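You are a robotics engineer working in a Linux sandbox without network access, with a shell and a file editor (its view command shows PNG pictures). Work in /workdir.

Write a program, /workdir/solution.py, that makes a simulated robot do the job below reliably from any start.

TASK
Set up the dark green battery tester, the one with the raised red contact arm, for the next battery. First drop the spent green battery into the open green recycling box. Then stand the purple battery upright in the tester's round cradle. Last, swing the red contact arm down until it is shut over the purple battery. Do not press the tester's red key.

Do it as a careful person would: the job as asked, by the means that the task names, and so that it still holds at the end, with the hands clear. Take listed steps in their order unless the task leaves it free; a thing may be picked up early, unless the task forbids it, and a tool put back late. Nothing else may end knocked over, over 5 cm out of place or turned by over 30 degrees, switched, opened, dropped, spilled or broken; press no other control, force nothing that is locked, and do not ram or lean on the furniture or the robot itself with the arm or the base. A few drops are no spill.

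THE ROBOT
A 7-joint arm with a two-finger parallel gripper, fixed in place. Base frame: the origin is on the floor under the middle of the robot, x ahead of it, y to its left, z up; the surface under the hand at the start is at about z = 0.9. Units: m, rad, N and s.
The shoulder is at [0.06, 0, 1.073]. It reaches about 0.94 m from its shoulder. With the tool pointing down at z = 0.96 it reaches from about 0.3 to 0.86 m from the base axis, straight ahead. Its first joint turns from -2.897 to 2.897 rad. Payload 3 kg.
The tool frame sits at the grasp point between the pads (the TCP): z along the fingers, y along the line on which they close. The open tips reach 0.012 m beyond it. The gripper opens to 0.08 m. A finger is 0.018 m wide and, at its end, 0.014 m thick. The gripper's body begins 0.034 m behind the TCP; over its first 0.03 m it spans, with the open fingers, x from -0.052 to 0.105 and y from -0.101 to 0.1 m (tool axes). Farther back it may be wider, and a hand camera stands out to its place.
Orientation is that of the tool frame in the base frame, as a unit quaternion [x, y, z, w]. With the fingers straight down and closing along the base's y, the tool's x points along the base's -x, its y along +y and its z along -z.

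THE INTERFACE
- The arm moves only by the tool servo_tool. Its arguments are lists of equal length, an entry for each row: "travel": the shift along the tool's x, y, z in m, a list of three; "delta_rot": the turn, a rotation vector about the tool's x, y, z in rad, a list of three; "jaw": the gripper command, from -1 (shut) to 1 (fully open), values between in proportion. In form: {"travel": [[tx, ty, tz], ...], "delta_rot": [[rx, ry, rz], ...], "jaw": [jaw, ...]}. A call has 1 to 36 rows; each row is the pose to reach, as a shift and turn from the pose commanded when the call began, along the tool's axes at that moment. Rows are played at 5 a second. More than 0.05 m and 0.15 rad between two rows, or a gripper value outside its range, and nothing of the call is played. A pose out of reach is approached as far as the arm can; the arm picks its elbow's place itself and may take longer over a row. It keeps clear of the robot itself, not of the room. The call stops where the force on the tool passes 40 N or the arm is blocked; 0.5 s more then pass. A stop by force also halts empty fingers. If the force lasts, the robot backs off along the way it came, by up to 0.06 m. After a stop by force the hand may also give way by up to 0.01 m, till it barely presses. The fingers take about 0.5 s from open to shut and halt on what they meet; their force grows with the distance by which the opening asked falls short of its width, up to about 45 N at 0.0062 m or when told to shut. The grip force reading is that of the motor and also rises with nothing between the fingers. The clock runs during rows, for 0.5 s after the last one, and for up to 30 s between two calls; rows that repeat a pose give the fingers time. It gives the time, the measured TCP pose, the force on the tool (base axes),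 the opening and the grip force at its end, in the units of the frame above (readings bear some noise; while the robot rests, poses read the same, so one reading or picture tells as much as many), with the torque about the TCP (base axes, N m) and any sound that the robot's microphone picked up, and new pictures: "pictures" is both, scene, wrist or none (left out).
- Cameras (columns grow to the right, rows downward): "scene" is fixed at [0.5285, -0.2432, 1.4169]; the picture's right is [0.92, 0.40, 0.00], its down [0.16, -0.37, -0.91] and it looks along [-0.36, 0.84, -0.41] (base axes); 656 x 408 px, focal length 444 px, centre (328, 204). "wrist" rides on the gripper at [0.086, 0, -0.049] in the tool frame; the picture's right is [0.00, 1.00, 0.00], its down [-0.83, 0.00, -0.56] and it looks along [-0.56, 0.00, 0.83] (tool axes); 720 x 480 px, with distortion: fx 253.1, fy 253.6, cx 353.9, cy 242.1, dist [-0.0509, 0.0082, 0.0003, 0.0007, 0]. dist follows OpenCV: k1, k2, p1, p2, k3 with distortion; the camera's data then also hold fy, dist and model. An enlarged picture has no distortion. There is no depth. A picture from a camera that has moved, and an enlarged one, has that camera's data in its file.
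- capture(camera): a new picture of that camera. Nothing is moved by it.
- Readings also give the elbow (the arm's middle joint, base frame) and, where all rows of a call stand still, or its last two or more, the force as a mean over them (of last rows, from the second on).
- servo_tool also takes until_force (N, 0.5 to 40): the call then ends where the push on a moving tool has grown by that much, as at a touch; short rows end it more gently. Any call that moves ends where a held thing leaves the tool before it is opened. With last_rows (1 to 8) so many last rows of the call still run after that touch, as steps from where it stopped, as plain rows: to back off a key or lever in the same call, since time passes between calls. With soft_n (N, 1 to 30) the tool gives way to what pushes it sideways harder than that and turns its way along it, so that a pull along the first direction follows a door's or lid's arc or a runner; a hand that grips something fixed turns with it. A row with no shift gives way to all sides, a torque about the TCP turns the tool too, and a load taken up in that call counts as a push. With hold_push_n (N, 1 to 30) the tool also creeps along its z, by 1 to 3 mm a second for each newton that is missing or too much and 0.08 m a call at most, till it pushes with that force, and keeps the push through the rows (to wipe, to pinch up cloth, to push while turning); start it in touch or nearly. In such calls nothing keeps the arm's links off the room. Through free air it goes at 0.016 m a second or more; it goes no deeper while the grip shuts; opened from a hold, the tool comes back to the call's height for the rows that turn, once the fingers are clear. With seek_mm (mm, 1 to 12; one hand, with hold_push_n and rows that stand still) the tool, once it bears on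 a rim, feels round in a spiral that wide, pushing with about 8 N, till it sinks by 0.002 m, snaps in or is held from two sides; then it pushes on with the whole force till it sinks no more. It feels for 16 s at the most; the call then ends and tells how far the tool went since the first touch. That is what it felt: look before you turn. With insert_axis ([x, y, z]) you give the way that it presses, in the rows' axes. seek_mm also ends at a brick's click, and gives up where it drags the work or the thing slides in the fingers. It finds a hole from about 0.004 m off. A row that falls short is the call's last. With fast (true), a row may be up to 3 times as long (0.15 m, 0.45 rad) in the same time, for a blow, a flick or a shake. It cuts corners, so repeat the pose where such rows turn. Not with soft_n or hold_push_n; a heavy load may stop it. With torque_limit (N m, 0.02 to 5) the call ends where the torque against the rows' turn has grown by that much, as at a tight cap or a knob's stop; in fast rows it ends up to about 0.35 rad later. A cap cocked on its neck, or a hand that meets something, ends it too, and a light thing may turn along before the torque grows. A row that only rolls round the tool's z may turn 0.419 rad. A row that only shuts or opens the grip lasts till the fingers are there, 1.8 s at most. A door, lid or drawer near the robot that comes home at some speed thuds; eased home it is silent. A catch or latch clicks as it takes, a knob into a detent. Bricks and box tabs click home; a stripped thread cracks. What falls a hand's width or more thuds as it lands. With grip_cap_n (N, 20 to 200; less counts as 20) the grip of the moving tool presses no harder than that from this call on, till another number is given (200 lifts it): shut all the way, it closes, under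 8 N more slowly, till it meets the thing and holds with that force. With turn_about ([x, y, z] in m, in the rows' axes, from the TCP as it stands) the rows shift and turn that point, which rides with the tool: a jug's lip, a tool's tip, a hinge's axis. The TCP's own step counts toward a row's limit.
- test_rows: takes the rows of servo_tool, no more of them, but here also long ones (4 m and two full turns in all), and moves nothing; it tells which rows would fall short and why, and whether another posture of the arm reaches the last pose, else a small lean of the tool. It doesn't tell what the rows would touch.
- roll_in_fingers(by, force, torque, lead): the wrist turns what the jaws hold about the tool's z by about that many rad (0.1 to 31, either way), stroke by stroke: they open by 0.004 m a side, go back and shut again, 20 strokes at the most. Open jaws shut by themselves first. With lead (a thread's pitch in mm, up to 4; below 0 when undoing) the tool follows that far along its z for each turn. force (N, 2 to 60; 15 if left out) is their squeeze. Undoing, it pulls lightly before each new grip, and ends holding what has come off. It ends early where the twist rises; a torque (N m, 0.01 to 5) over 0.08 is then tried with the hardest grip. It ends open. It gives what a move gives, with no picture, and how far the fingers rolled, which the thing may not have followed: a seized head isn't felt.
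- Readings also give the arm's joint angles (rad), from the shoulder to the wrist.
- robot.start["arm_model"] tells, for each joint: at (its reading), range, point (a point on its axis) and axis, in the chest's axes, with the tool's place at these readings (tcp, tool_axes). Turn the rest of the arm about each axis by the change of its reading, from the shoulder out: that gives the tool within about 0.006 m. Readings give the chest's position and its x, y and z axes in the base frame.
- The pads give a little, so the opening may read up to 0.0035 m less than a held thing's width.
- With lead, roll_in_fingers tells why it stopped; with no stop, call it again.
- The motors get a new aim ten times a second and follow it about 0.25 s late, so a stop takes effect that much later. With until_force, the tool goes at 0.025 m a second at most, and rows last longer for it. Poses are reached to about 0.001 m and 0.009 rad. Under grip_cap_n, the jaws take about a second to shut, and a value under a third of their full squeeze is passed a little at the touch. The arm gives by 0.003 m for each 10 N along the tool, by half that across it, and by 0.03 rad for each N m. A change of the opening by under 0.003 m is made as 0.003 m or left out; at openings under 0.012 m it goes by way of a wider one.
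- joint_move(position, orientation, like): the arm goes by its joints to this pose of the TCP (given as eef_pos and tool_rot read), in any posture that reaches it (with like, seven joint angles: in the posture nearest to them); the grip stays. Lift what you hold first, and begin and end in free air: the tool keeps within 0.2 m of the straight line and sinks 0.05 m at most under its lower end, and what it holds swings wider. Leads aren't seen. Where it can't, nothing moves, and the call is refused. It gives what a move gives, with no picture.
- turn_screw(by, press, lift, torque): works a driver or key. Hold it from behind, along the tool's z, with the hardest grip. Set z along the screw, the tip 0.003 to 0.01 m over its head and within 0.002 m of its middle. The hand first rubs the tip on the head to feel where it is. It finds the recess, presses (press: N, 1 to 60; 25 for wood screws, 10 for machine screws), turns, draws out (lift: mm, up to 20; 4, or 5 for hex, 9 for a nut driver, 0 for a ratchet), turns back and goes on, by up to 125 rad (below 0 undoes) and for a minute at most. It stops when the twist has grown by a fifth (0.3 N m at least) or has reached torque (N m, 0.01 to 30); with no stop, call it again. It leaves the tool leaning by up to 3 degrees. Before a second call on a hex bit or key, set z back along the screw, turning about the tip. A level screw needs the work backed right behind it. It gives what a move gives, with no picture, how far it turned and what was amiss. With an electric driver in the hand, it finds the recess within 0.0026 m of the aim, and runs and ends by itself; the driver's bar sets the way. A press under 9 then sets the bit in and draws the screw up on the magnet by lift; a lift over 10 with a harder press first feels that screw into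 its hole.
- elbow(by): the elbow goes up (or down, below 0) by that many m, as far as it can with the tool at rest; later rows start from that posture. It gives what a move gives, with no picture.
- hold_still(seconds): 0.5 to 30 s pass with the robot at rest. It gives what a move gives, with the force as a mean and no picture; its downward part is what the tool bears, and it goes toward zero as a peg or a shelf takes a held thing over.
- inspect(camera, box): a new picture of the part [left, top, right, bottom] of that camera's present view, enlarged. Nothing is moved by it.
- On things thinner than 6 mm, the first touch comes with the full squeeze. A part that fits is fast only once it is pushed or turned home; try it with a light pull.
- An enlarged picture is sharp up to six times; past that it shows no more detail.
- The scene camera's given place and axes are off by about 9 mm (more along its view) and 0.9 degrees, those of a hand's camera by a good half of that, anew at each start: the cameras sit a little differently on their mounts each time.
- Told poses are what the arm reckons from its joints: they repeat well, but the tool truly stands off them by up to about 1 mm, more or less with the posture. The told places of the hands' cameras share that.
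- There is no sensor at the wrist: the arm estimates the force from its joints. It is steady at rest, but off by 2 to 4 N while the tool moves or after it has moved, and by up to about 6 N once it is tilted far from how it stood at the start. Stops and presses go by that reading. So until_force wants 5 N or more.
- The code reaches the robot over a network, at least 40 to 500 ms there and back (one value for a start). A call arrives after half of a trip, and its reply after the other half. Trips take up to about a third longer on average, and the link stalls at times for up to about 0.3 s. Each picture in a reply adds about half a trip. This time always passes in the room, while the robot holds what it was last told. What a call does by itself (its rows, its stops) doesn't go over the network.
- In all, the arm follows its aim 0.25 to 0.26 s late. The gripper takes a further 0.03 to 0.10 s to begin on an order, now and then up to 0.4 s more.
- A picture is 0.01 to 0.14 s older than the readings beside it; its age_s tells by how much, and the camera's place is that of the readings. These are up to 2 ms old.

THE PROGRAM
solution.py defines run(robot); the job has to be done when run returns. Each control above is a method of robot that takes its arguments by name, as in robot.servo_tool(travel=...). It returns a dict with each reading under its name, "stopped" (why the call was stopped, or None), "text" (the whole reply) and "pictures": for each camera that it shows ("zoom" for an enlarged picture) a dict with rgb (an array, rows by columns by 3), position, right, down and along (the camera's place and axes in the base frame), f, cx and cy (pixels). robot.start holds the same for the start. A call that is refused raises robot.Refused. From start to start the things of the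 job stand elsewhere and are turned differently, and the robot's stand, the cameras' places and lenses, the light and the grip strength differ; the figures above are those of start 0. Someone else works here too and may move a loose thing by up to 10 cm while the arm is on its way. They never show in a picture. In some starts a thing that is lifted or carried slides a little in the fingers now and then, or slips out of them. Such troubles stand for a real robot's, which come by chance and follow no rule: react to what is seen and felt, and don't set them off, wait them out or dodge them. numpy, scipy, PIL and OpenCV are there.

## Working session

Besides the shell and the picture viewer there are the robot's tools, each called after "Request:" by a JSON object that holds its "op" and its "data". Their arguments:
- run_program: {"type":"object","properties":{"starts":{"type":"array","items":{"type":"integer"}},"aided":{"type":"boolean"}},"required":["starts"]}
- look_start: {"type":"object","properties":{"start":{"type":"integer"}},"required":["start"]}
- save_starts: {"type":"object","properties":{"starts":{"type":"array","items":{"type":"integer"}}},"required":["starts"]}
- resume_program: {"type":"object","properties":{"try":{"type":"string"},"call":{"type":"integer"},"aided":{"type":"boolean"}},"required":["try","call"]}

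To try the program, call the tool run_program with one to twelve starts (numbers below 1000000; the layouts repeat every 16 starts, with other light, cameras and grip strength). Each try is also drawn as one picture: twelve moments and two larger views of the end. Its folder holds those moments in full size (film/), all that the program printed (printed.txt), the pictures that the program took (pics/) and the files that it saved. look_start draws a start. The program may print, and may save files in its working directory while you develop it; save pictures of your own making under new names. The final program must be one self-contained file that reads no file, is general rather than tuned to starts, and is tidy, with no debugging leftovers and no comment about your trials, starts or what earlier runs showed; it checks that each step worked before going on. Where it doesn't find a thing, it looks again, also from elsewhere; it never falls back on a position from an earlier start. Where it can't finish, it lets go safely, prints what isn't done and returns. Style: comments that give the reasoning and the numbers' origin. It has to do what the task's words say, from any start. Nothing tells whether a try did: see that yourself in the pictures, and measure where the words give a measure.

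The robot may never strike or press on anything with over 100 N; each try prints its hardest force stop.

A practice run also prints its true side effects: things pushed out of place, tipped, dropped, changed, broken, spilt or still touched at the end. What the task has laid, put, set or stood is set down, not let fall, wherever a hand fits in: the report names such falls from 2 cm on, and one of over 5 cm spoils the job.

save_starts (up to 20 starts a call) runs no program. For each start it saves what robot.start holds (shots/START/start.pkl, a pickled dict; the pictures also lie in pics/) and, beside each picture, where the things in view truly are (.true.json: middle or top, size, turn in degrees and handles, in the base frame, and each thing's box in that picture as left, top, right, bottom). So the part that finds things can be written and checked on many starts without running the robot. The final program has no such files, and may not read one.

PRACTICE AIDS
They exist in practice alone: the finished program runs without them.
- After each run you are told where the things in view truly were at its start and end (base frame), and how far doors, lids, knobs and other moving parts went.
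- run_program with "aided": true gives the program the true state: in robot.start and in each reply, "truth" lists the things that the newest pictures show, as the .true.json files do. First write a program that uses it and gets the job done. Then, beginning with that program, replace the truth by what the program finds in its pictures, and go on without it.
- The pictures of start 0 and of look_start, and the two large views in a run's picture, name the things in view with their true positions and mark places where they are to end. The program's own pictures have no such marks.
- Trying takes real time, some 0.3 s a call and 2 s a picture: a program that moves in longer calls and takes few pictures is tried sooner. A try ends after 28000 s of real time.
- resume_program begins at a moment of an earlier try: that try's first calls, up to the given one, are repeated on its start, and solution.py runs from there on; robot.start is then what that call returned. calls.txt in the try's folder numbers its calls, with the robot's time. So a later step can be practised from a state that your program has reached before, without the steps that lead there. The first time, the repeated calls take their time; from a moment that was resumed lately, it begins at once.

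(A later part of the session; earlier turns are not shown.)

View /workdir/v/m0.png

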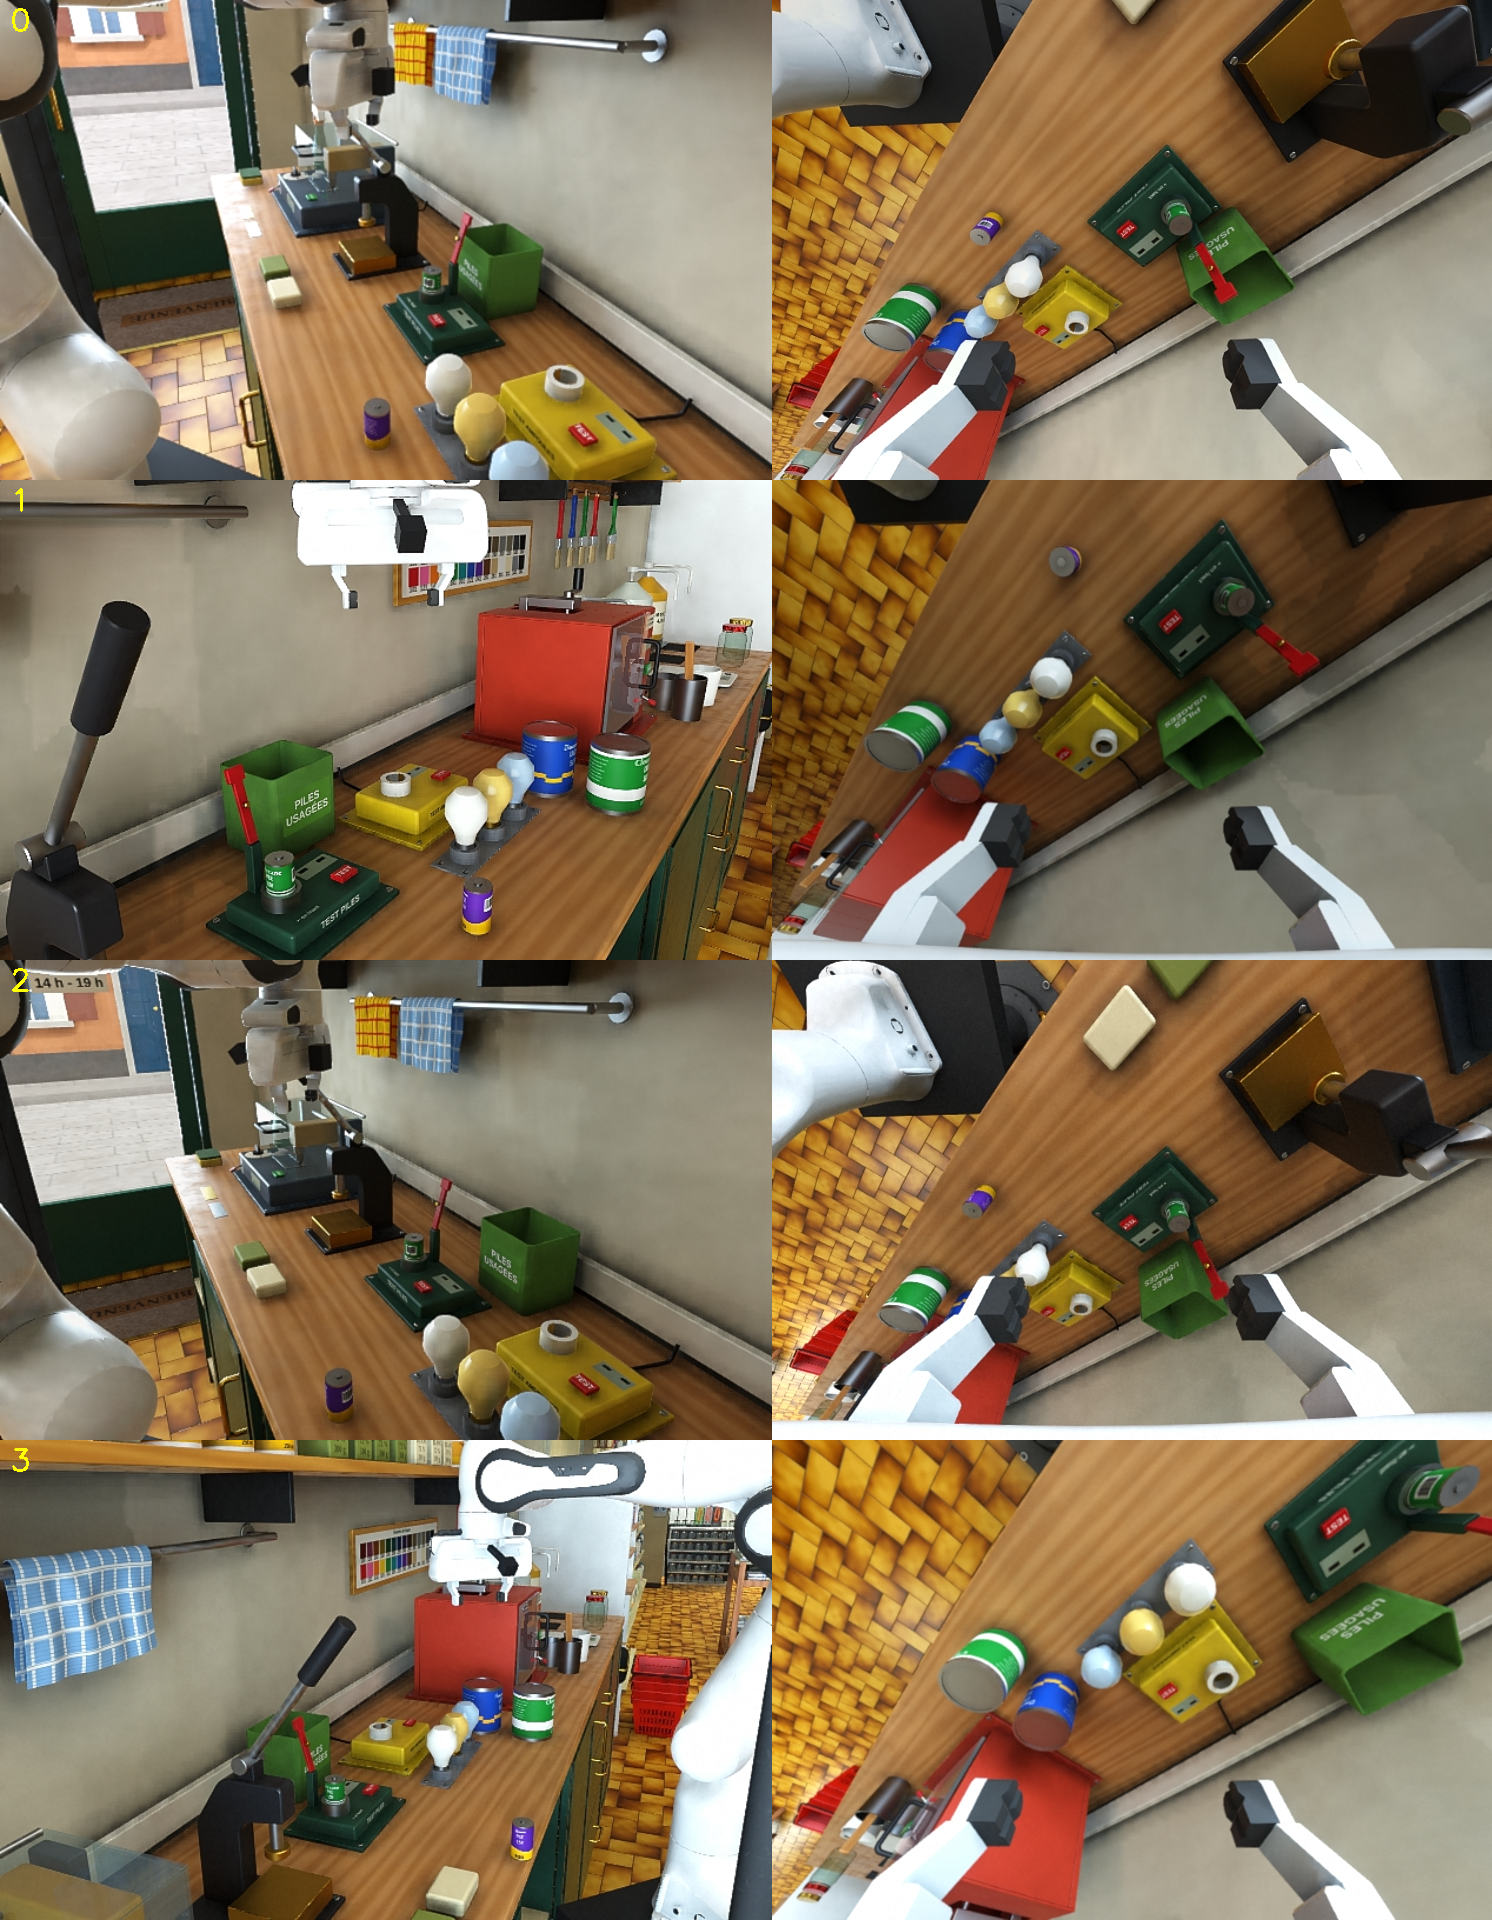

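View /workdir/v/m1.png

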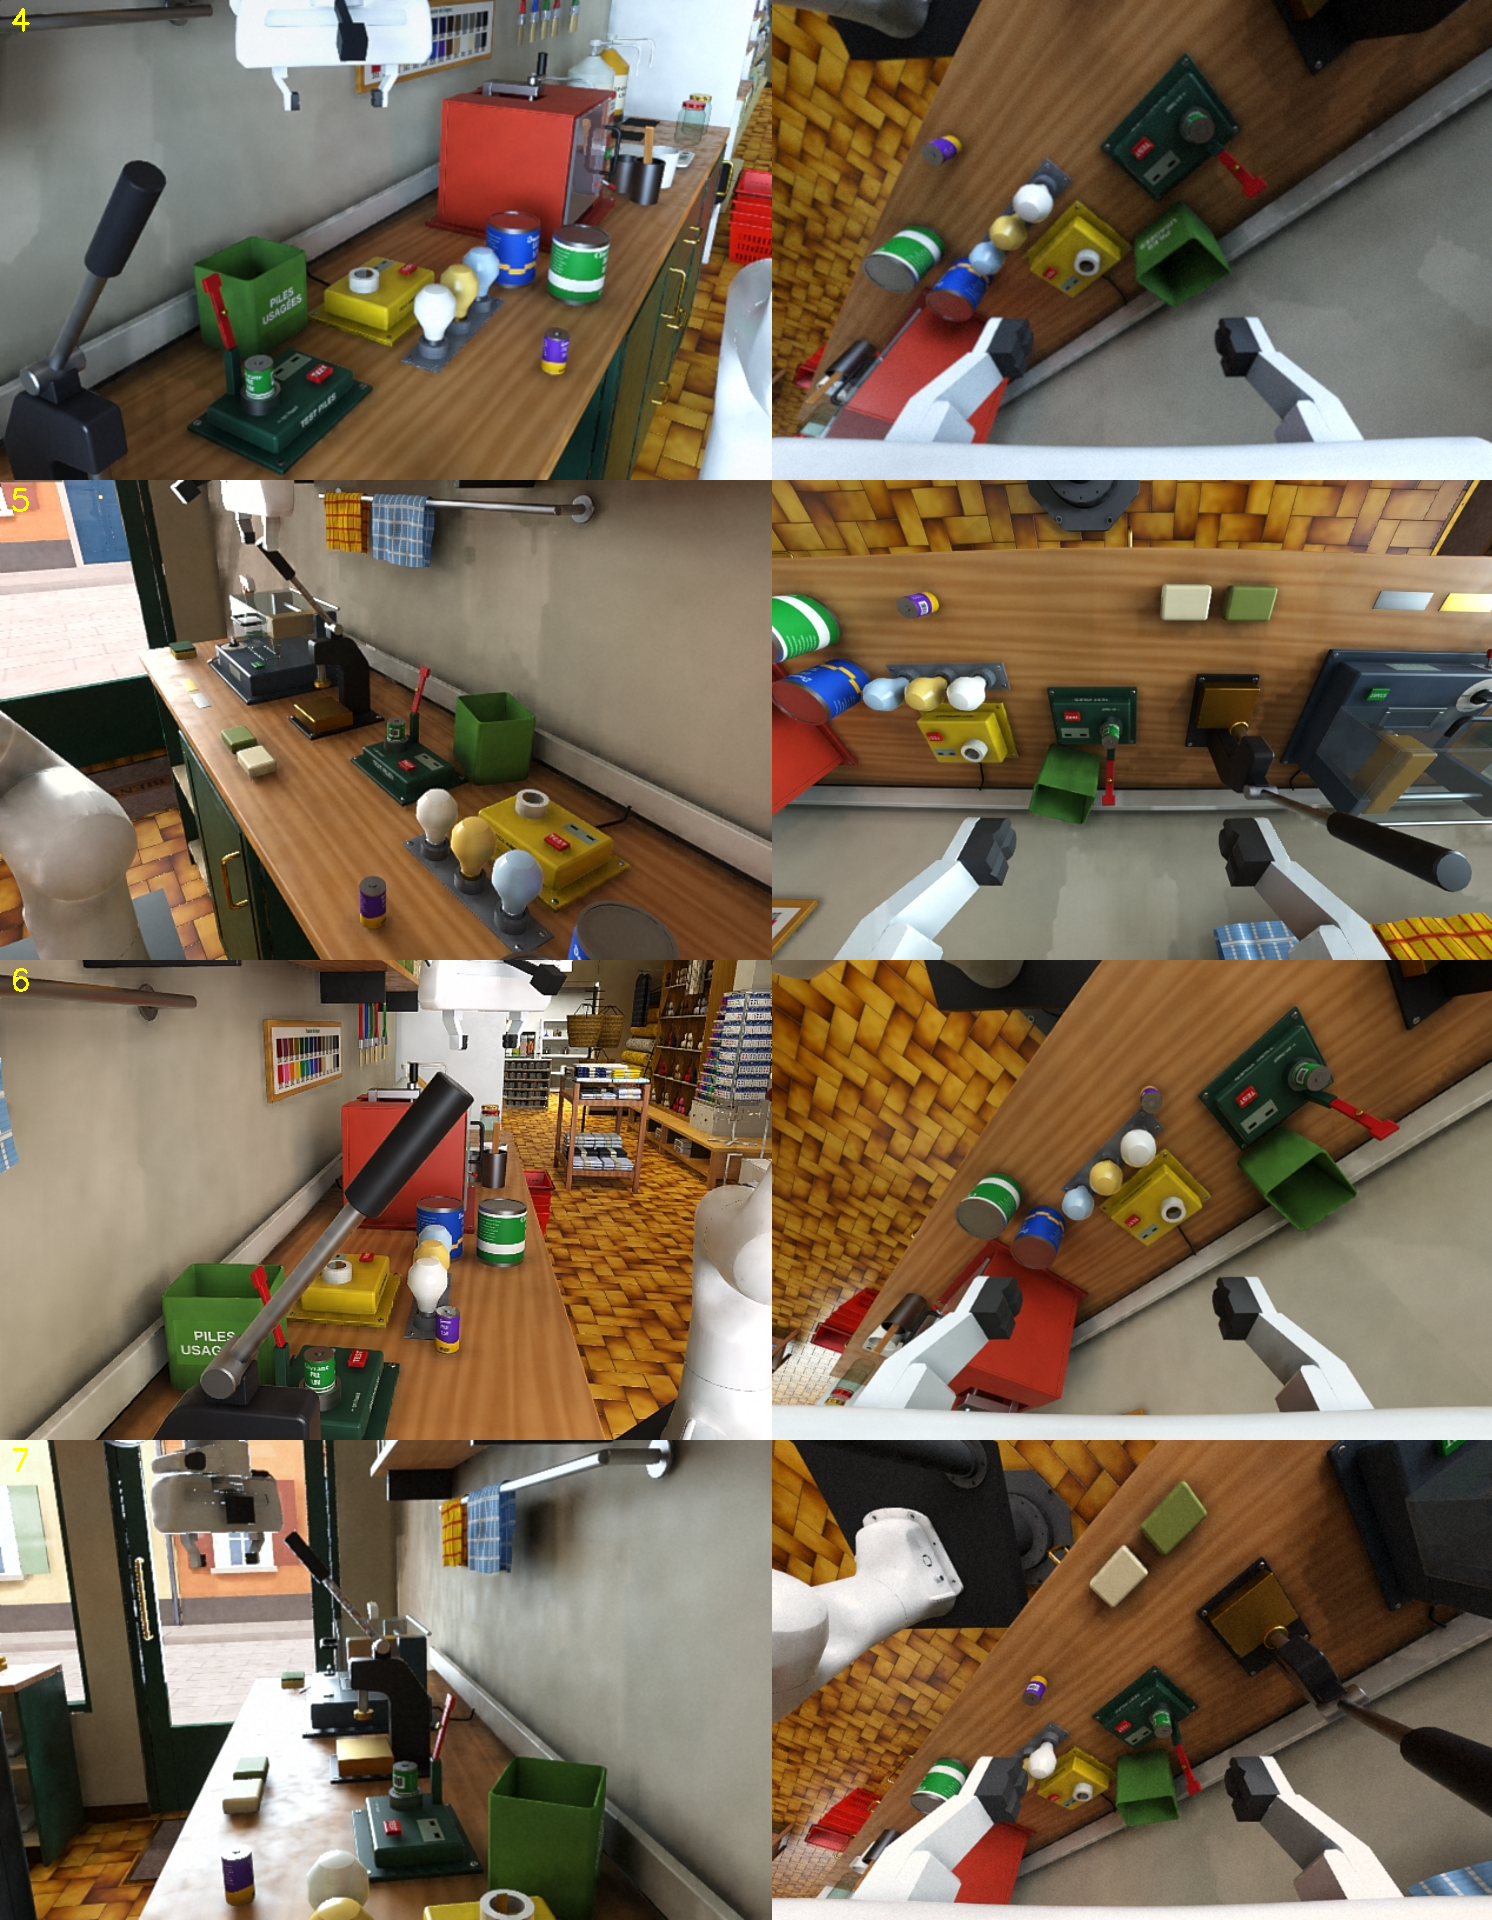

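View /workdir/v/m2.png

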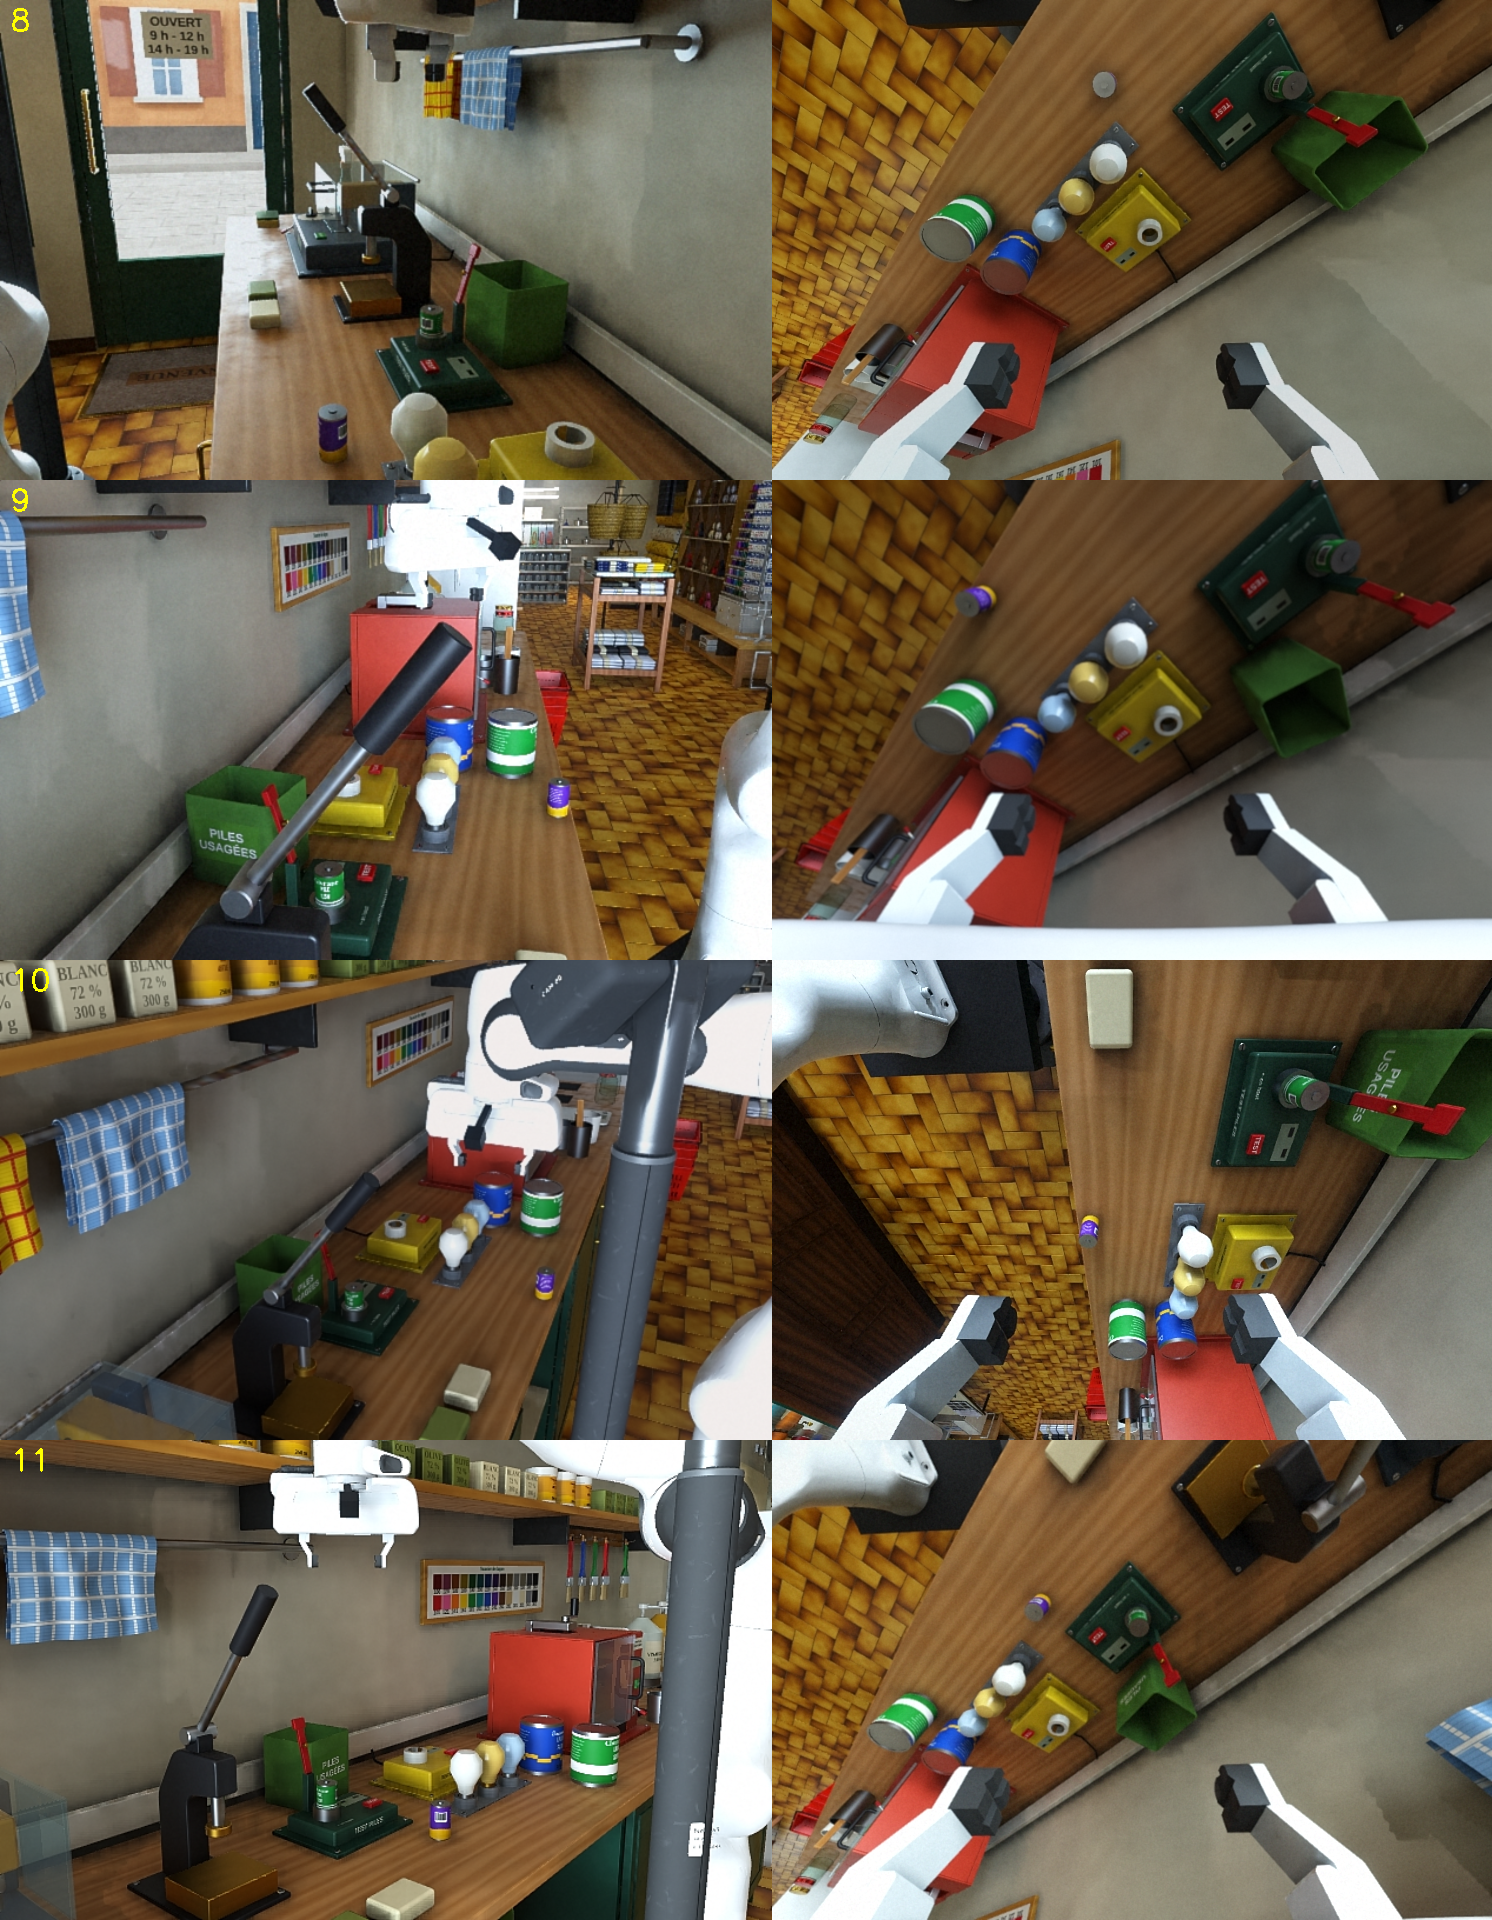

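View /workdir/v/m3.png

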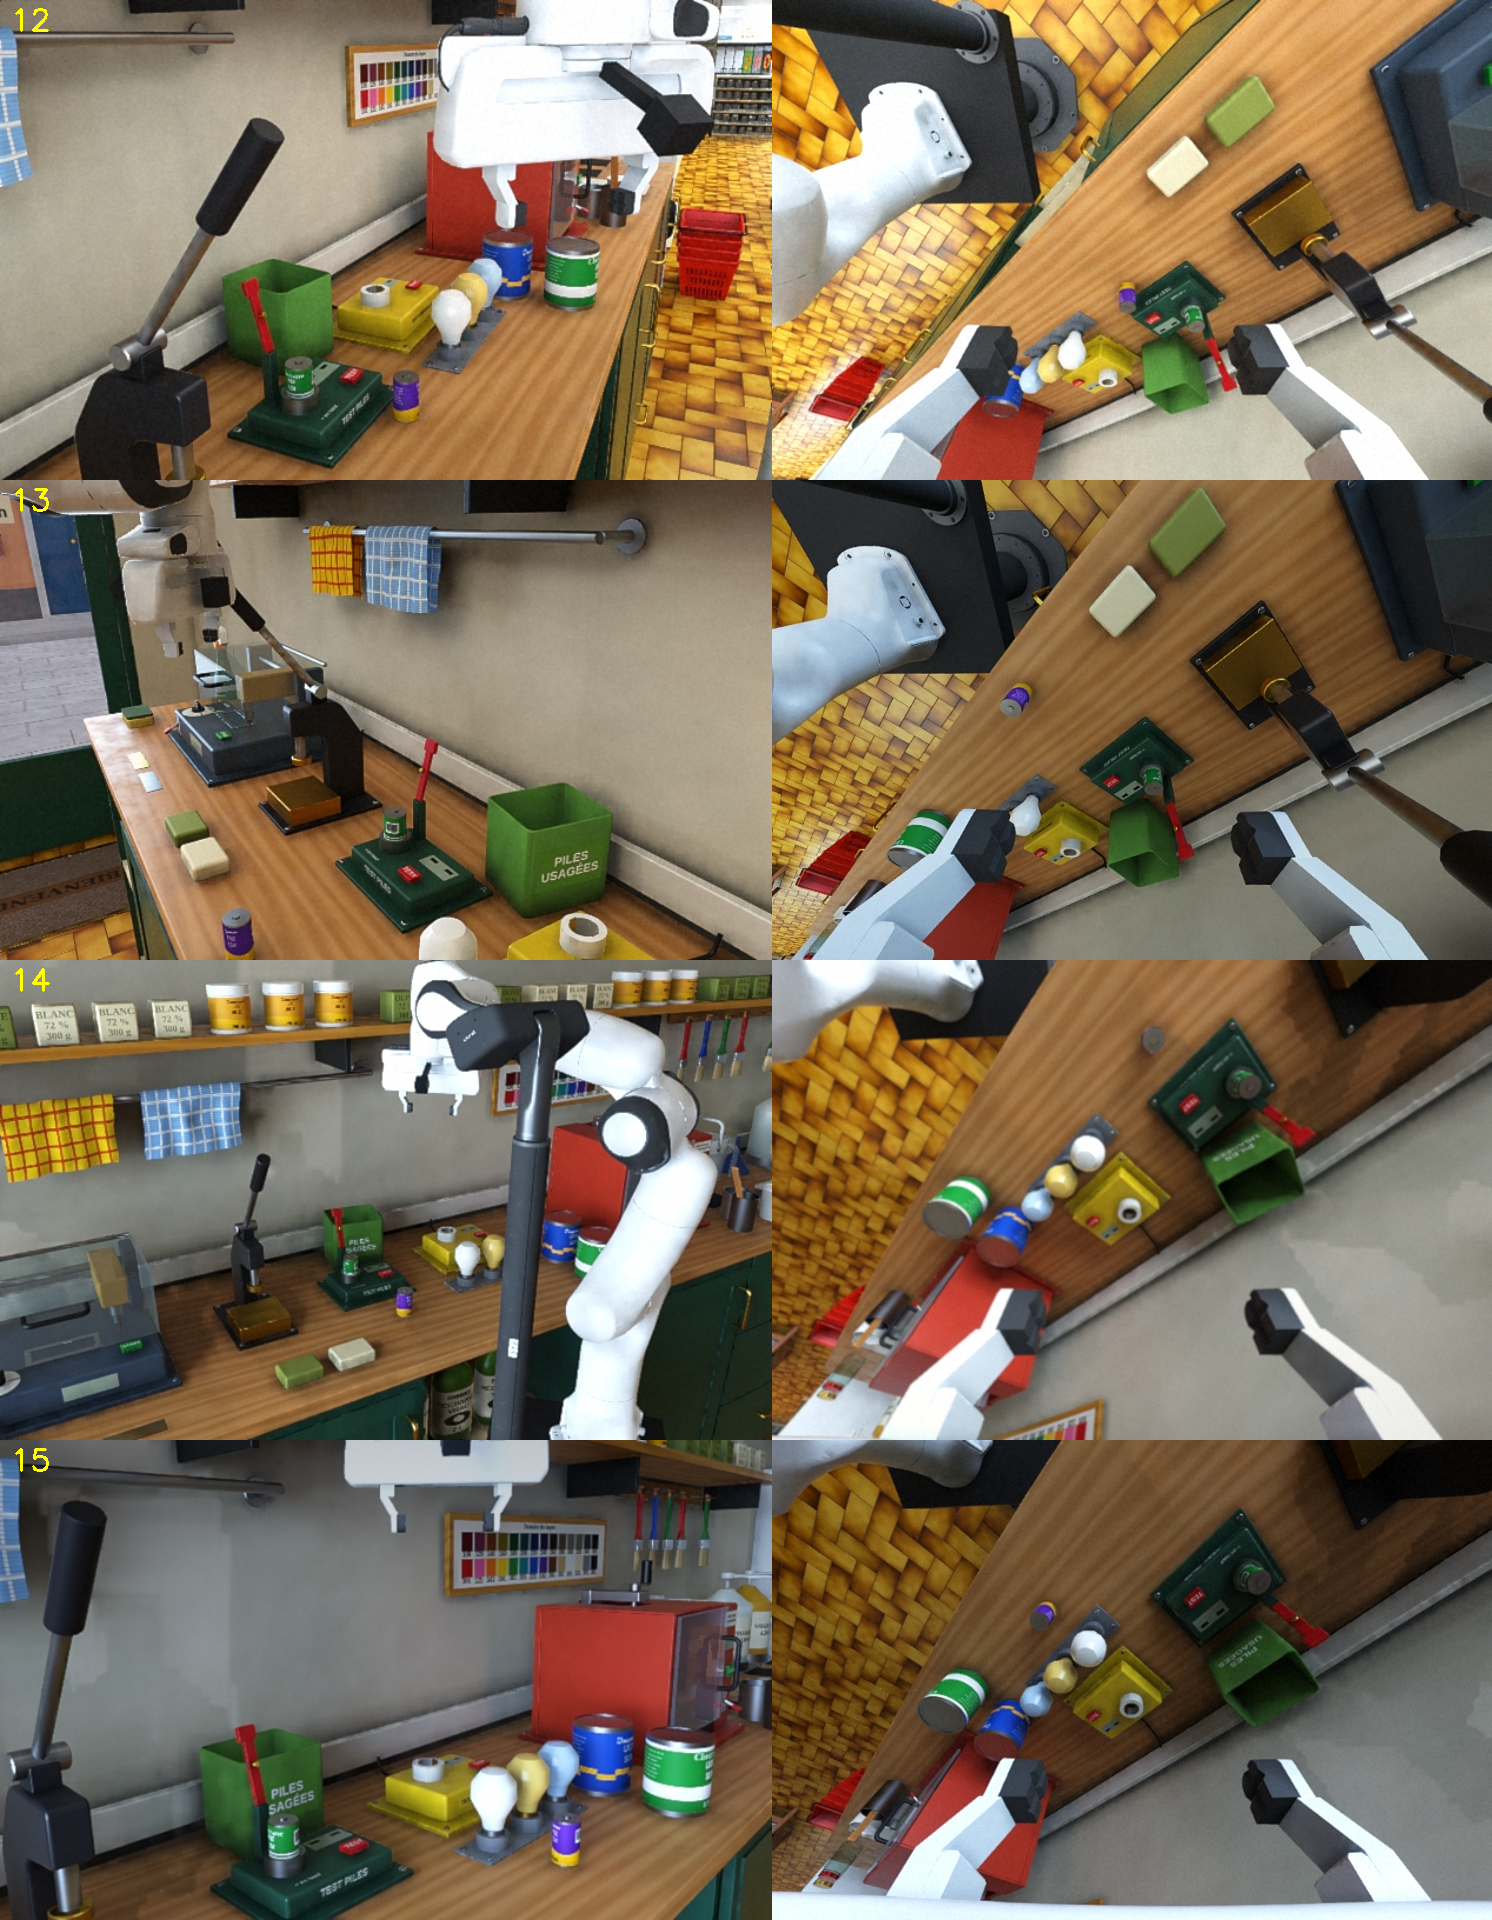

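```bash
cd /workdir; cat > lib0.py <<'E'
import numpy as np, cv2, pickle
from scipy.spatial.transform import Rotation as Rot
UP=np.array([0,0,1.])
def tool_frame(heading,lean=0.0):
    f=np.array([np.cos(heading),np.sin(heading),0]); l=np.cross(UP,f)
    z=-UP*np.cos(lean)+f*np.sin(lean)
    return np.column_stack([np.cross(l,z),l,z])
class Arm:
    def __init__(s,robot):
        s.r=robot; s.last=robot.start; s.jaw=1.0; s.log=[]
    @property
    def p(s): return np.array(s.last['eef_pos'])
    @property
    def R(s): return Rot.from_quat(s.last['tool_rot']).as_matrix()
    def go(s,way,jaw=None,step=0.035,turn=0.12,**kw):
        if jaw is not None: s.jaw=jaw
        p0,R0=s.p,s.R; rows=[]
        for p,R in way:
            R=R0 if R is None else R; p=np.array(p)
            rv=Rot.from_matrix(R0.T@R).as_rotvec()
            n=int(max(1,np.ceil(np.linalg.norm(p-p0)/step),np.ceil(np.linalg.norm(rv)/turn)))
            for k in range(1,n+1): rows.append((p0+(p-p0)*k/n,R0@Rot.from_rotvec(rv*k/n).as_matrix()))
            p0,R0=p,R
        while rows:
            part,rows=rows[:36],rows[36:]
            p0,R0=s.p,s.R
            s.last=s.r.servo_tool(travel=[(R0.T@(p-p0)).tolist() for p,R in part],delta_rot=[Rot.from_matrix(R0.T@R).as_rotvec().tolist() for p,R in part],jaw=[s.jaw]*len(part),**kw)
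            print('GO',np.round(part[-1][0],4),s.last['text'].replace('\n',' | '))
            if s.last['stopped']: break
        return s.last
    def cap(s,cam,box=None):
        r=s.r.capture(camera=cam) if box is None else s.r.inspect(camera=cam,box=[int(b) for b in box])
        pic=list(r['pictures'].values())[0]
        s.log.append(dict(pic=pic,p=s.p,R=s.R,cam=cam,box=box,truth=r.get('truth')))
        return pic
    def save(s): pickle.dump(s.log,open('log.pkl','wb'))
def proj(pic,P):
    d=np.asarray(P)-pic['position']; z=d@pic['along']
    x=d@pic['right']/z; y=d@pic['down']/z
    if 'dist' in pic:
        k1,k2,p1,p2,k3=pic['dist']; r2=x*x+y*y; g=1+k1*r2+k2*r2*r2
        x,y=x*g+2*p1*x*y+p2*(r2+2*x*x),y*g+p1*(r2+2*y*y)+2*p2*x*y
    return np.stack([pic['cx']+pic['f']*x,pic['cy']+pic.get('fy',pic['f'])*y],-1)
def truth_things(robot):
    t=robot.start['truth']
    return t
E
cat lib0.py > solution.py; cat >> solution.py <<'E'
def run(robot):
    a=Arm(robot); T=robot.start['truth']; print(type(T), str(T)[:600])
    if isinstance(T,dict): T=T.get('things') or sum([v['things'] if isinstance(v,dict) else v for v in T.values()],[])
    cr=[t for t in T if t['name']=='battery cradle'][0]
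    h=np.radians(cr['yaw']+90); c=np.array(cr['top'])*[1,1,0]
    u=np.array([np.cos(h),np.sin(h),0]); v=np.cross(UP,u)
    W=lambda a_,b,z:c+u*a_+v*b+UP*z
    def zoom(cam,P,half):
        pic=a.cap(cam); q=proj(pic,P); H,Wd=pic['rgb'].shape[:2]
        return a.cap(cam,[max(0,q[0]-half*1.5),max(0,q[1]-half),min(Wd,q[0]+half*1.5),min(H,q[1]+half)])
    zoom('scene',W(0,0,1.0),55)
    a.go([(W(-0.08,-0.02,1.2),tool_frame(h))])
    a.cap('wrist')
    a.go([(W(-0.04,0,1.12),tool_frame(h))])
    zoom('wrist',W(0,0,0.98),100)
    a.go([(W(-0.06,-0.06,1.13),tool_frame(h+0.9))])
    zoom('wrist',W(0,0,1.0),120)
    a.go([(W(-0.04,0,1.12),tool_frame(h)),(W(-0.03,0,1.04),tool_frame(h,0.4))])
    zoom('wrist',W(0,0,0.98),110)
    zoom('scene',W(-0.03,0,1.07),70)
    a.go([(W(-0.06,0,1.15),tool_frame(h))])
    a.save()
E
```

```text
(no output)
```

Request:
{"op": "run_program", "data": {"starts": [0], "aided": true}}

```text
start 0: the program ran to its end; ended at 12 s after 16 calls; force stops 0; side effects: none; picture: runs/002_start0/film.png
truly, at the start (base frame, m): battery middle [0.267, 0.536, 0.965], turned -135.0 degrees; battery recycling box middle [0.361, 0.636, 0.965], turned -47.0 degrees; battery middle [0.307, 0.218, 0.93], turned 119.0 degrees; battery cradle top [0.267, 0.536, 0.935], turned -45.0 degrees; battery tester contact arm middle [0.307, 0.576, 1.052], turned to 105.0 degrees (shut 0.0, open 105.0); soap press lever middle [0.042, 0.65, 1.217], turned to -0.0 degrees (shut 0.0, open 55.0); soap press ram middle [0.069, 0.677, 1.051], slid to 0.0 (shut 0.0, open 0.037); battery test key middle [0.304, 0.46, 0.942], slid to -0.0 (shut 0.0, open 0.003); soap press punch middle [0.069, 0.677, 1.001], slid to -0.0 (shut 0.0, open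 0.01); soap bar middle [-0.013, 0.477, 0.913], turned -45.0 degrees; light bulb middle [0.38, 0.281, 0.956], turned -135.0 degrees; duster middle [0.207, 0.867, 1.309], its own corners [[0.125, 0.938, 1.238], [0.271, 0.789, 1.242], [0.284, 0.801, 1.24], [0.139, 0.95, 1.242]], 13% lying open; soap bar middle [-0.091, 0.555, 0.913], turned -45.0 degrees
truly, at the end (base frame, m): battery middle [0.267, 0.536, 0.965], turned -135.0 degrees; battery recycling box middle [0.361, 0.636, 0.965], turned -47.0 degrees; battery middle [0.307, 0.218, 0.93], turned 119.0 degrees; battery cradle top [0.267, 0.536, 0.935], turned -45.0 degrees; battery tester contact arm middle [0.307, 0.576, 1.052], turned to 105.0 degrees (shut 0.0, open 105.0); battery test key middle [0.304, 0.46, 0.942], slid to -0.0 (shut 0.0, open 0.003); soap press lever middle [0.042, 0.65, 1.217], turned to -0.0 degrees (shut 0.0, open 55.0); soap press ram middle [0.069, 0.677, 1.051], slid to 0.0 (shut 0.0, open 0.037); soap press punch middle [0.069, 0.677, 1.001], slid to -0.0 (shut 0.0, open 0.01); light bulb middle [0.38, 0.281, 0.956], turned -135.0 degrees; soap bar middle [-0.013, 0.477, 0.913], turned -45.0 degrees; light bulb middle [0.437, 0.225, 0.956], turned -135.0 degrees; soap bar middle [-0.091, 0.555, 0.913], turned -45.0 degrees; duster middle [0.207, 0.867, 1.309], its own corners [[0.125, 0.938, 1.238], [0.271, 0.789, 1.242], [0.284, 0.801, 1.24], [0.139, 0.95, 1.242]], 13% lying open; bulb test key middle [0.55, 0.274, 0.957], slid to -0.0 (shut 0.0, open 0.003)
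truly, parts that move: battery tester contact arm turns from 0 (shut) to 105 (open) degrees: 105 at the start, 105 to 105 on the way, 105 at the end; soap press lever turns from 0 (shut) to 55 (open) degrees: -0 at the start, -0 to -0 on the way, -0 at the end; soap press ram slides from 0 (shut) to 37 (open) mm: 0 at the start, 0 to 0 on the way, 0 at the end; battery test key slides from 0 (shut) to 3 (open) mm: -0 at the start, -0 to -0 on the way, -0 at the end; soap press punch slides from 0 (shut) to 10 (open) mm: -0 at the start, -0 to -0 on the way, -0 at the end; bulb test key slides from 0 (shut) to 3 (open) mm: -0 at the start, -0 to -0 on the way, -0 at the end
ntact arm', 'centre': [0.307, 0.576, 1.052], 'handles
GO [0.2246 0.4653 1.2   ] clock: 2.4 | eef_pos: [0.2247, 0.4652, 1.1999] | tool_rot: [-0.383, 0.924, -0.001, -0.001] | wrist_force: [0.1, 0.2, -0.2] | ft_torque: [-0.04, -0.13, 0.14] | width: 0.08 | grip_force: 0.1 | joint angles: [1.307, -0.215, -0.068, 1.976, -0.016, 1.382, 0.459] | elbow: [0.0691, 0.0108, 1.399] | joints allow a turn about the tool's z of: [1.571, -4.189] | chest position: [-0.0, -0.0002, 1.073] | chest axes: [[1.0, 0.0, 0.0], [0.0, 1.0, 0.0], [0.0, 0.0, 1.0]]
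GO [0.2387 0.5077 1.12  ] clock: 3.9 | eef_pos: [0.239, 0.5078, 1.1196] | tool_rot: [-0.381, 0.925, 0.001, 0.002] | wrist_force: [0.4, 0.9, 0.6] | ft_torque: [-0.05, -0.09, -0.01] | width: 0.08 | grip_force: 0.1 | joint angles: [1.288, -0.063, -0.054, 2.018, -0.005, 1.183, 0.456] | elbow: [0.0819, 0.059, 1.3941] | joints allow a turn about the tool's z of: [1.571, -4.014] | chest position: [-0.0, -0.0001, 1.073] | chest axes: [[1.0, 0.0, 0.0], [0.0, 1.0, 0.0], [0.0, 0.0, 1.0]]
GO [0.267  0.4511 1.13  ] clock: 6.5 | eef_pos: [0.2675, 0.4507, 1.1302] | tool_rot: [0.749, -0.663, -0.002, 0.001] | wrist_force: [1.1, 1.2, -0.2] | ft_torque: [-0.21, -0.01, -0.03] | width: 0.08 | grip_force: 0.0 | joint angles: [1.344, -0.197, -0.192, 2.133, -0.035, 1.203, -0.525] | elbow: [0.0792, 0.014, 1.399] | joints allow a turn about the tool's z of: [2.618, -3.142] | chest position: [0.0002, -0.0001, 1.073] | chest axes: [[1.0, 0.0, -0.0002], [0.0, 1.0, -0.0001], [0.0002, 0.0001, 1.0]]
GO [0.2458 0.5148 1.04  ] clock: 9.9 | eef_pos: [0.2457, 0.5155, 1.0405] | tool_rot: [-0.375, 0.906, 0.072, 0.184] | wrist_force: [1.7, 0.8, -2.0] | ft_torque: [0.18, -0.26, 0.02] | width: 0.08 | grip_force: 0.0 | joint angles: [1.258, -0.096, -0.014, 2.379, -0.363, 0.529, 0.744] | elbow: [0.077, 0.049, 1.3951] | joints allow a turn about the tool's z of: [1.222, -4.363] | chest position: [-0.0, -0.0002, 1.073] | chest axes: [[1.0, 0.0, 0.0], [0.0, 1.0, 0.0], [0.0, 0.0, 1.0]]
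GO [0.2246 0.4936 1.15  ] clock: 12.1 | eef_pos: [0.2247, 0.4926, 1.1491] | tool_rot: [-0.383, 0.924, 0.004, -0.001] | wrist_force: [0.4, 0.4, -1.7] | ft_torque: [0.07, -0.15, 0.03] | width: 0.08 | grip_force: 0.0 | joint angles: [1.283, -0.134, -0.033, 2.021, 0.002, 1.25, 0.463] | elbow: [0.074, 0.037, 1.3971] | joints allow a turn about the tool's z of: [1.571, -4.189] | chest position: [0.0001, -0.0001, 1.073] | chest axes: [[1.0, 0.0, -0.0001], [0.0, 1.0, -0.0001], [0.0001, 0.0001, 1.0]]
```

```bash
cd /workdir; ls -R runs/002_start0; cat runs/002_start0/calls.txt | cut -c1-200; head -c 700 runs/002_start0/printed.txt; python3 -c "
import pickle,numpy as np,cv2
L=pickle.load(open('runs/002_start0/log.pkl','rb'))
for i,e in enumerate(L): print(i,e['cam'],e['box'],e['pic']['rgb'].shape,{k:v for k,v in e['pic'].items() if k!='rgb'})
"
```

```text
runs/002_start0:
calls.txt
film
film.png
log.pkl
pics
printed.txt
solution.py

runs/002_start0/film:
00_0s.png
01_0s.png
02_0s.png
03_0s.png
04_0s.png
05_7s.png
06_7s.png
07_10s.png
08_10s.png
09_10s.png
10_12s.png
11_12s.png

runs/002_start0/pics:
000_scene.json
000_scene.png
000_wrist.json
000_wrist.png
001_scene.json
001_scene.png
002_zoom.json
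002_zoom.png
004_wrist.json
004_wrist.png
006_wrist.json
006_wrist.png
007_zoom.json
007_zoom.png
010_wrist.json
010_wrist.png
011_zoom.json
011_zoom.png
013_wrist.json
013_wrist.png
014_zoom.json
014_zoom.png
015_scene.json
015_scene.png
016_zoom.json
016_zoom.png
1 0.1 s capture
2 0.3 s inspect
3 2.4 s servo_tool
4 2.5 s capture
5 3.9 s servo_tool
6 4.0 s capture
7 4.2 s inspect
8 6.5 s servo_tool
9 6.6 s capture
10 6.8 s inspect
11 9.9 s servo_tool
12 10.0 s capture
13 10.2 s inspect
14 10.4 s capture
15 10.6 s inspect
16 12.1 s servo_tool
<class 'list'> [{'name': 'battery', 'centre': [0.267, 0.536, 0.965], 'size': [0.033, 0.033, 0.06], 'yaw': -135.0, 'tilt': 0, 'foot_top_z': [0.935, 0.995]}, {'name': 'battery recycling box', 'centre': [0.361, 0.636, 0.965], 'size': [0.13, 0.11, 0.13], 'yaw': -47.0, 'tilt': 0, 'foot_top_z': [0.9, 1.03]}, {'name': 'battery', 'centre': [0.307, 0.218, 0.93], 'size': [0.033, 0.033, 0.06], 'yaw': 119.0, 'tilt': 0, 'foot_top_z': [0.9, 0.96]}, {'name': 'battery cradle', 'top': [0.267, 0.536, 0.935], 'size': [0.037, 0.037], 'yaw': -45.0}, {'name': 'battery tester contact arm', 'centre': [0.307, 0.576, 1.052], 'handles
GO [0.2246 0.4653 1.2   ] clock: 2.4 | eef_pos: [0.2247, 0.4652, 1.1999] | tool_rot:0 scene None (408, 656, 3) {'position': array([ 0.5285, -0.2432,  1.4169]), 'right': array([0.9171, 0.3987, 0.    ]), 'down': array([ 0.1629, -0.3748, -0.9127]), 'along': array([-0.3639,  0.837 , -0.4087]), 'f': 444.4, 'cx': 328.0, 'cy': 204.0, 'age_s': 0.016}
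1 scene [np.float64(279.80577791936275), np.float64(171.20801810295862), np.float64(444.80577791936275), np.float64(281.2080181029586)] (408, 656, 3) {'position': array([ 0.5285, -0.2432,  1.4169]), 'right': array([0.9171, 0.3987, 0.    ]), 'down': array([ 0.1629, -0.3748, -0.9127]), 'along': array([-0.3639,  0.837 , -0.4087]), 'f': 1648.2, 'cx': 203.7, 'cy': 122.4, 'age_s': 0.04}
2 wrist None (480, 720, 3) {'position': array([0.164 , 0.4047, 1.2485]), 'right': array([-7.052e-01,  7.090e-01, -7.000e-04]), 'down': array([0.5872, 0.5845, 0.56  ]), 'along': array([ 0.3974,  0.3946, -0.8285]), 'f': 253.1, 'cx': 353.9, 'cy': 242.1, 'fy': 253.6, 'dist': array([-0.0509,  0.0082,  0.0003,  0.0007,  0.    ]), 'model': 'radial', 'age_s': 0.042}
3 wrist None (480, 720, 3) {'position': array([0.1779, 0.447 , 1.1679]), 'right': array([-0.7035,  0.7107,  0.0018]), 'down': array([0.5865, 0.5791, 0.5662]), 'along': array([ 0.4014,  0.3994, -0.8243]), 'f': 253.1, 'cx': 353.9, 'cy': 242.1, 'fy': 253.6, 'dist': array([-0.0509,  0.0082,  0.0003,  0.0007,  0.    ]), 'model': 'radial', 'age_s': 0.038}
4 wrist [np.float64(204.15987047161076), np.float64(139.19411589512706), np.float64(504.15987047161076), np.float64(339.1941158951271)] (482, 720, 3) {'position': array([0.1779, 0.4469, 1.1679]), 'right': array([-0.7035,  0.7107,  0.0019]), 'down': array([0.5865, 0.5789, 0.5663]), 'along': array([ 0.4014,  0.3995, -0.8242]), 'f': 591.9, 'cx': 360.2, 'cy': 248.7, 'age_s': 0.018}
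5 wrist None (480, 720, 3) {'position': array([0.2779, 0.3652, 1.1789]), 'right': array([-0.9928, -0.12  ,  0.0052]), 'down': array([-0.096 ,  0.8198,  0.5646]), 'along': array([-0.0721,  0.56  , -0.8253]), 'f': 253.1, 'cx': 353.9, 'cy': 242.1, 'fy': 253.6, 'dist': array([-0.0509,  0.0082,  0.0003,  0.0007,  0.    ]), 'model': 'radial', 'age_s': 0.041}
6 wrist [np.float64(162.92409637955205), np.float64(163.66679458379758), np.float64(522.9240963795521), np.float64(403.6667945837976)] (482, 720, 3) {'position': array([0.2778, 0.3652, 1.179 ]), 'right': array([-0.9929, -0.1188,  0.0052]), 'down': array([-0.0951,  0.8199,  0.5647]), 'along': array([-0.0714,  0.5601, -0.8253]), 'f': 484.7, 'cx': 385.5, 'cy': 158.2, 'age_s': 0.031}
7 wrist None (480, 720, 3) {'position': array([0.1764, 0.4463, 1.052 ]), 'right': array([-0.7044,  0.7098, -0.005 ]), 'down': array([0.3837, 0.3866, 0.8387]), 'along': array([ 0.5972,  0.5888, -0.5446]), 'f': 253.1, 'cx': 353.9, 'cy': 242.1, 'fy': 253.6, 'dist': array([-0.0509,  0.0082,  0.0003,  0.0007,  0.    ]), 'model': 'radial', 'age_s': 0.045}
8 wrist [np.float64(189.2650680117659), np.float64(147.81166879054513), np.float64(519.2650680117658), np.float64(367.8116687905451)] (482, 720, 3) {'position': array([0.1765, 0.4462, 1.0521]), 'right': array([-0.7045,  0.7097, -0.005 ]), 'down': array([0.3839, 0.3869, 0.8385]), 'along': array([ 0.597 ,  0.5886, -0.545 ]), 'f': 534.7, 'cx': 360.3, 'cy': 208.2, 'age_s': 0.025}
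9 scene None (408, 656, 3) {'position': array([ 0.5285, -0.2432,  1.4169]), 'right': array([0.9171, 0.3987, 0.    ]), 'down': array([ 0.1629, -0.3748, -0.9127]), 'along': array([-0.3639,  0.837 , -0.4087]), 'f': 444.4, 'cx': 328.0, 'cy': 204.0, 'age_s': 0.049}
10 scene [np.float64(244.70358016215903), np.float64(127.15938405775407), np.float64(454.703580162159), np.float64(267.1593840577541)] (408, 656, 3) {'position': array([ 0.5285, -0.2432,  1.4169]), 'right': array([0.9171, 0.3987, 0.    ]), 'down': array([ 0.1629, -0.3748, -0.9127]), 'along': array([-0.3639,  0.837 , -0.4087]), 'f': 1295.0, 'cx': 266.8, 'cy': 224.4, 'age_s': 0.029}
```

```bash
cd /workdir; cat > mont.py <<'E'
import sys,cv2,numpy as np
out,cols,w=sys.argv[1],int(sys.argv[2]),int(sys.argv[3]); h=w*2//3
ims=[]
for f in sys.argv[4:]:
    im=cv2.imread(f); s=min(w/im.shape[1],h/im.shape[0]); im=cv2.resize(im,None,fx=s,fy=s,interpolation=cv2.INTER_AREA)
    c=np.zeros((h,w,3),np.uint8); c[:im.shape[0],:im.shape[1]]=im[:h,:w]; cv2.putText(c,f.split('/')[-1][:-4],(4,14),0,0.45,(0,255,255),1); ims.append(c)
while len(ims)%cols: ims.append(ims[0]*0)
cv2.imwrite(out,np.vstack([np.hstack(ims[i:i+cols]) for i in range(0,len(ims),cols)]))
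E
P=runs/002_start0/pics; python3 mont.py v/a.png 2 720 $P/002_zoom.png $P/004_wrist.png $P/007_zoom.png $P/011_zoom.png $P/014_zoom.png $P/016_zoom.png
```

```text
(no output)
```

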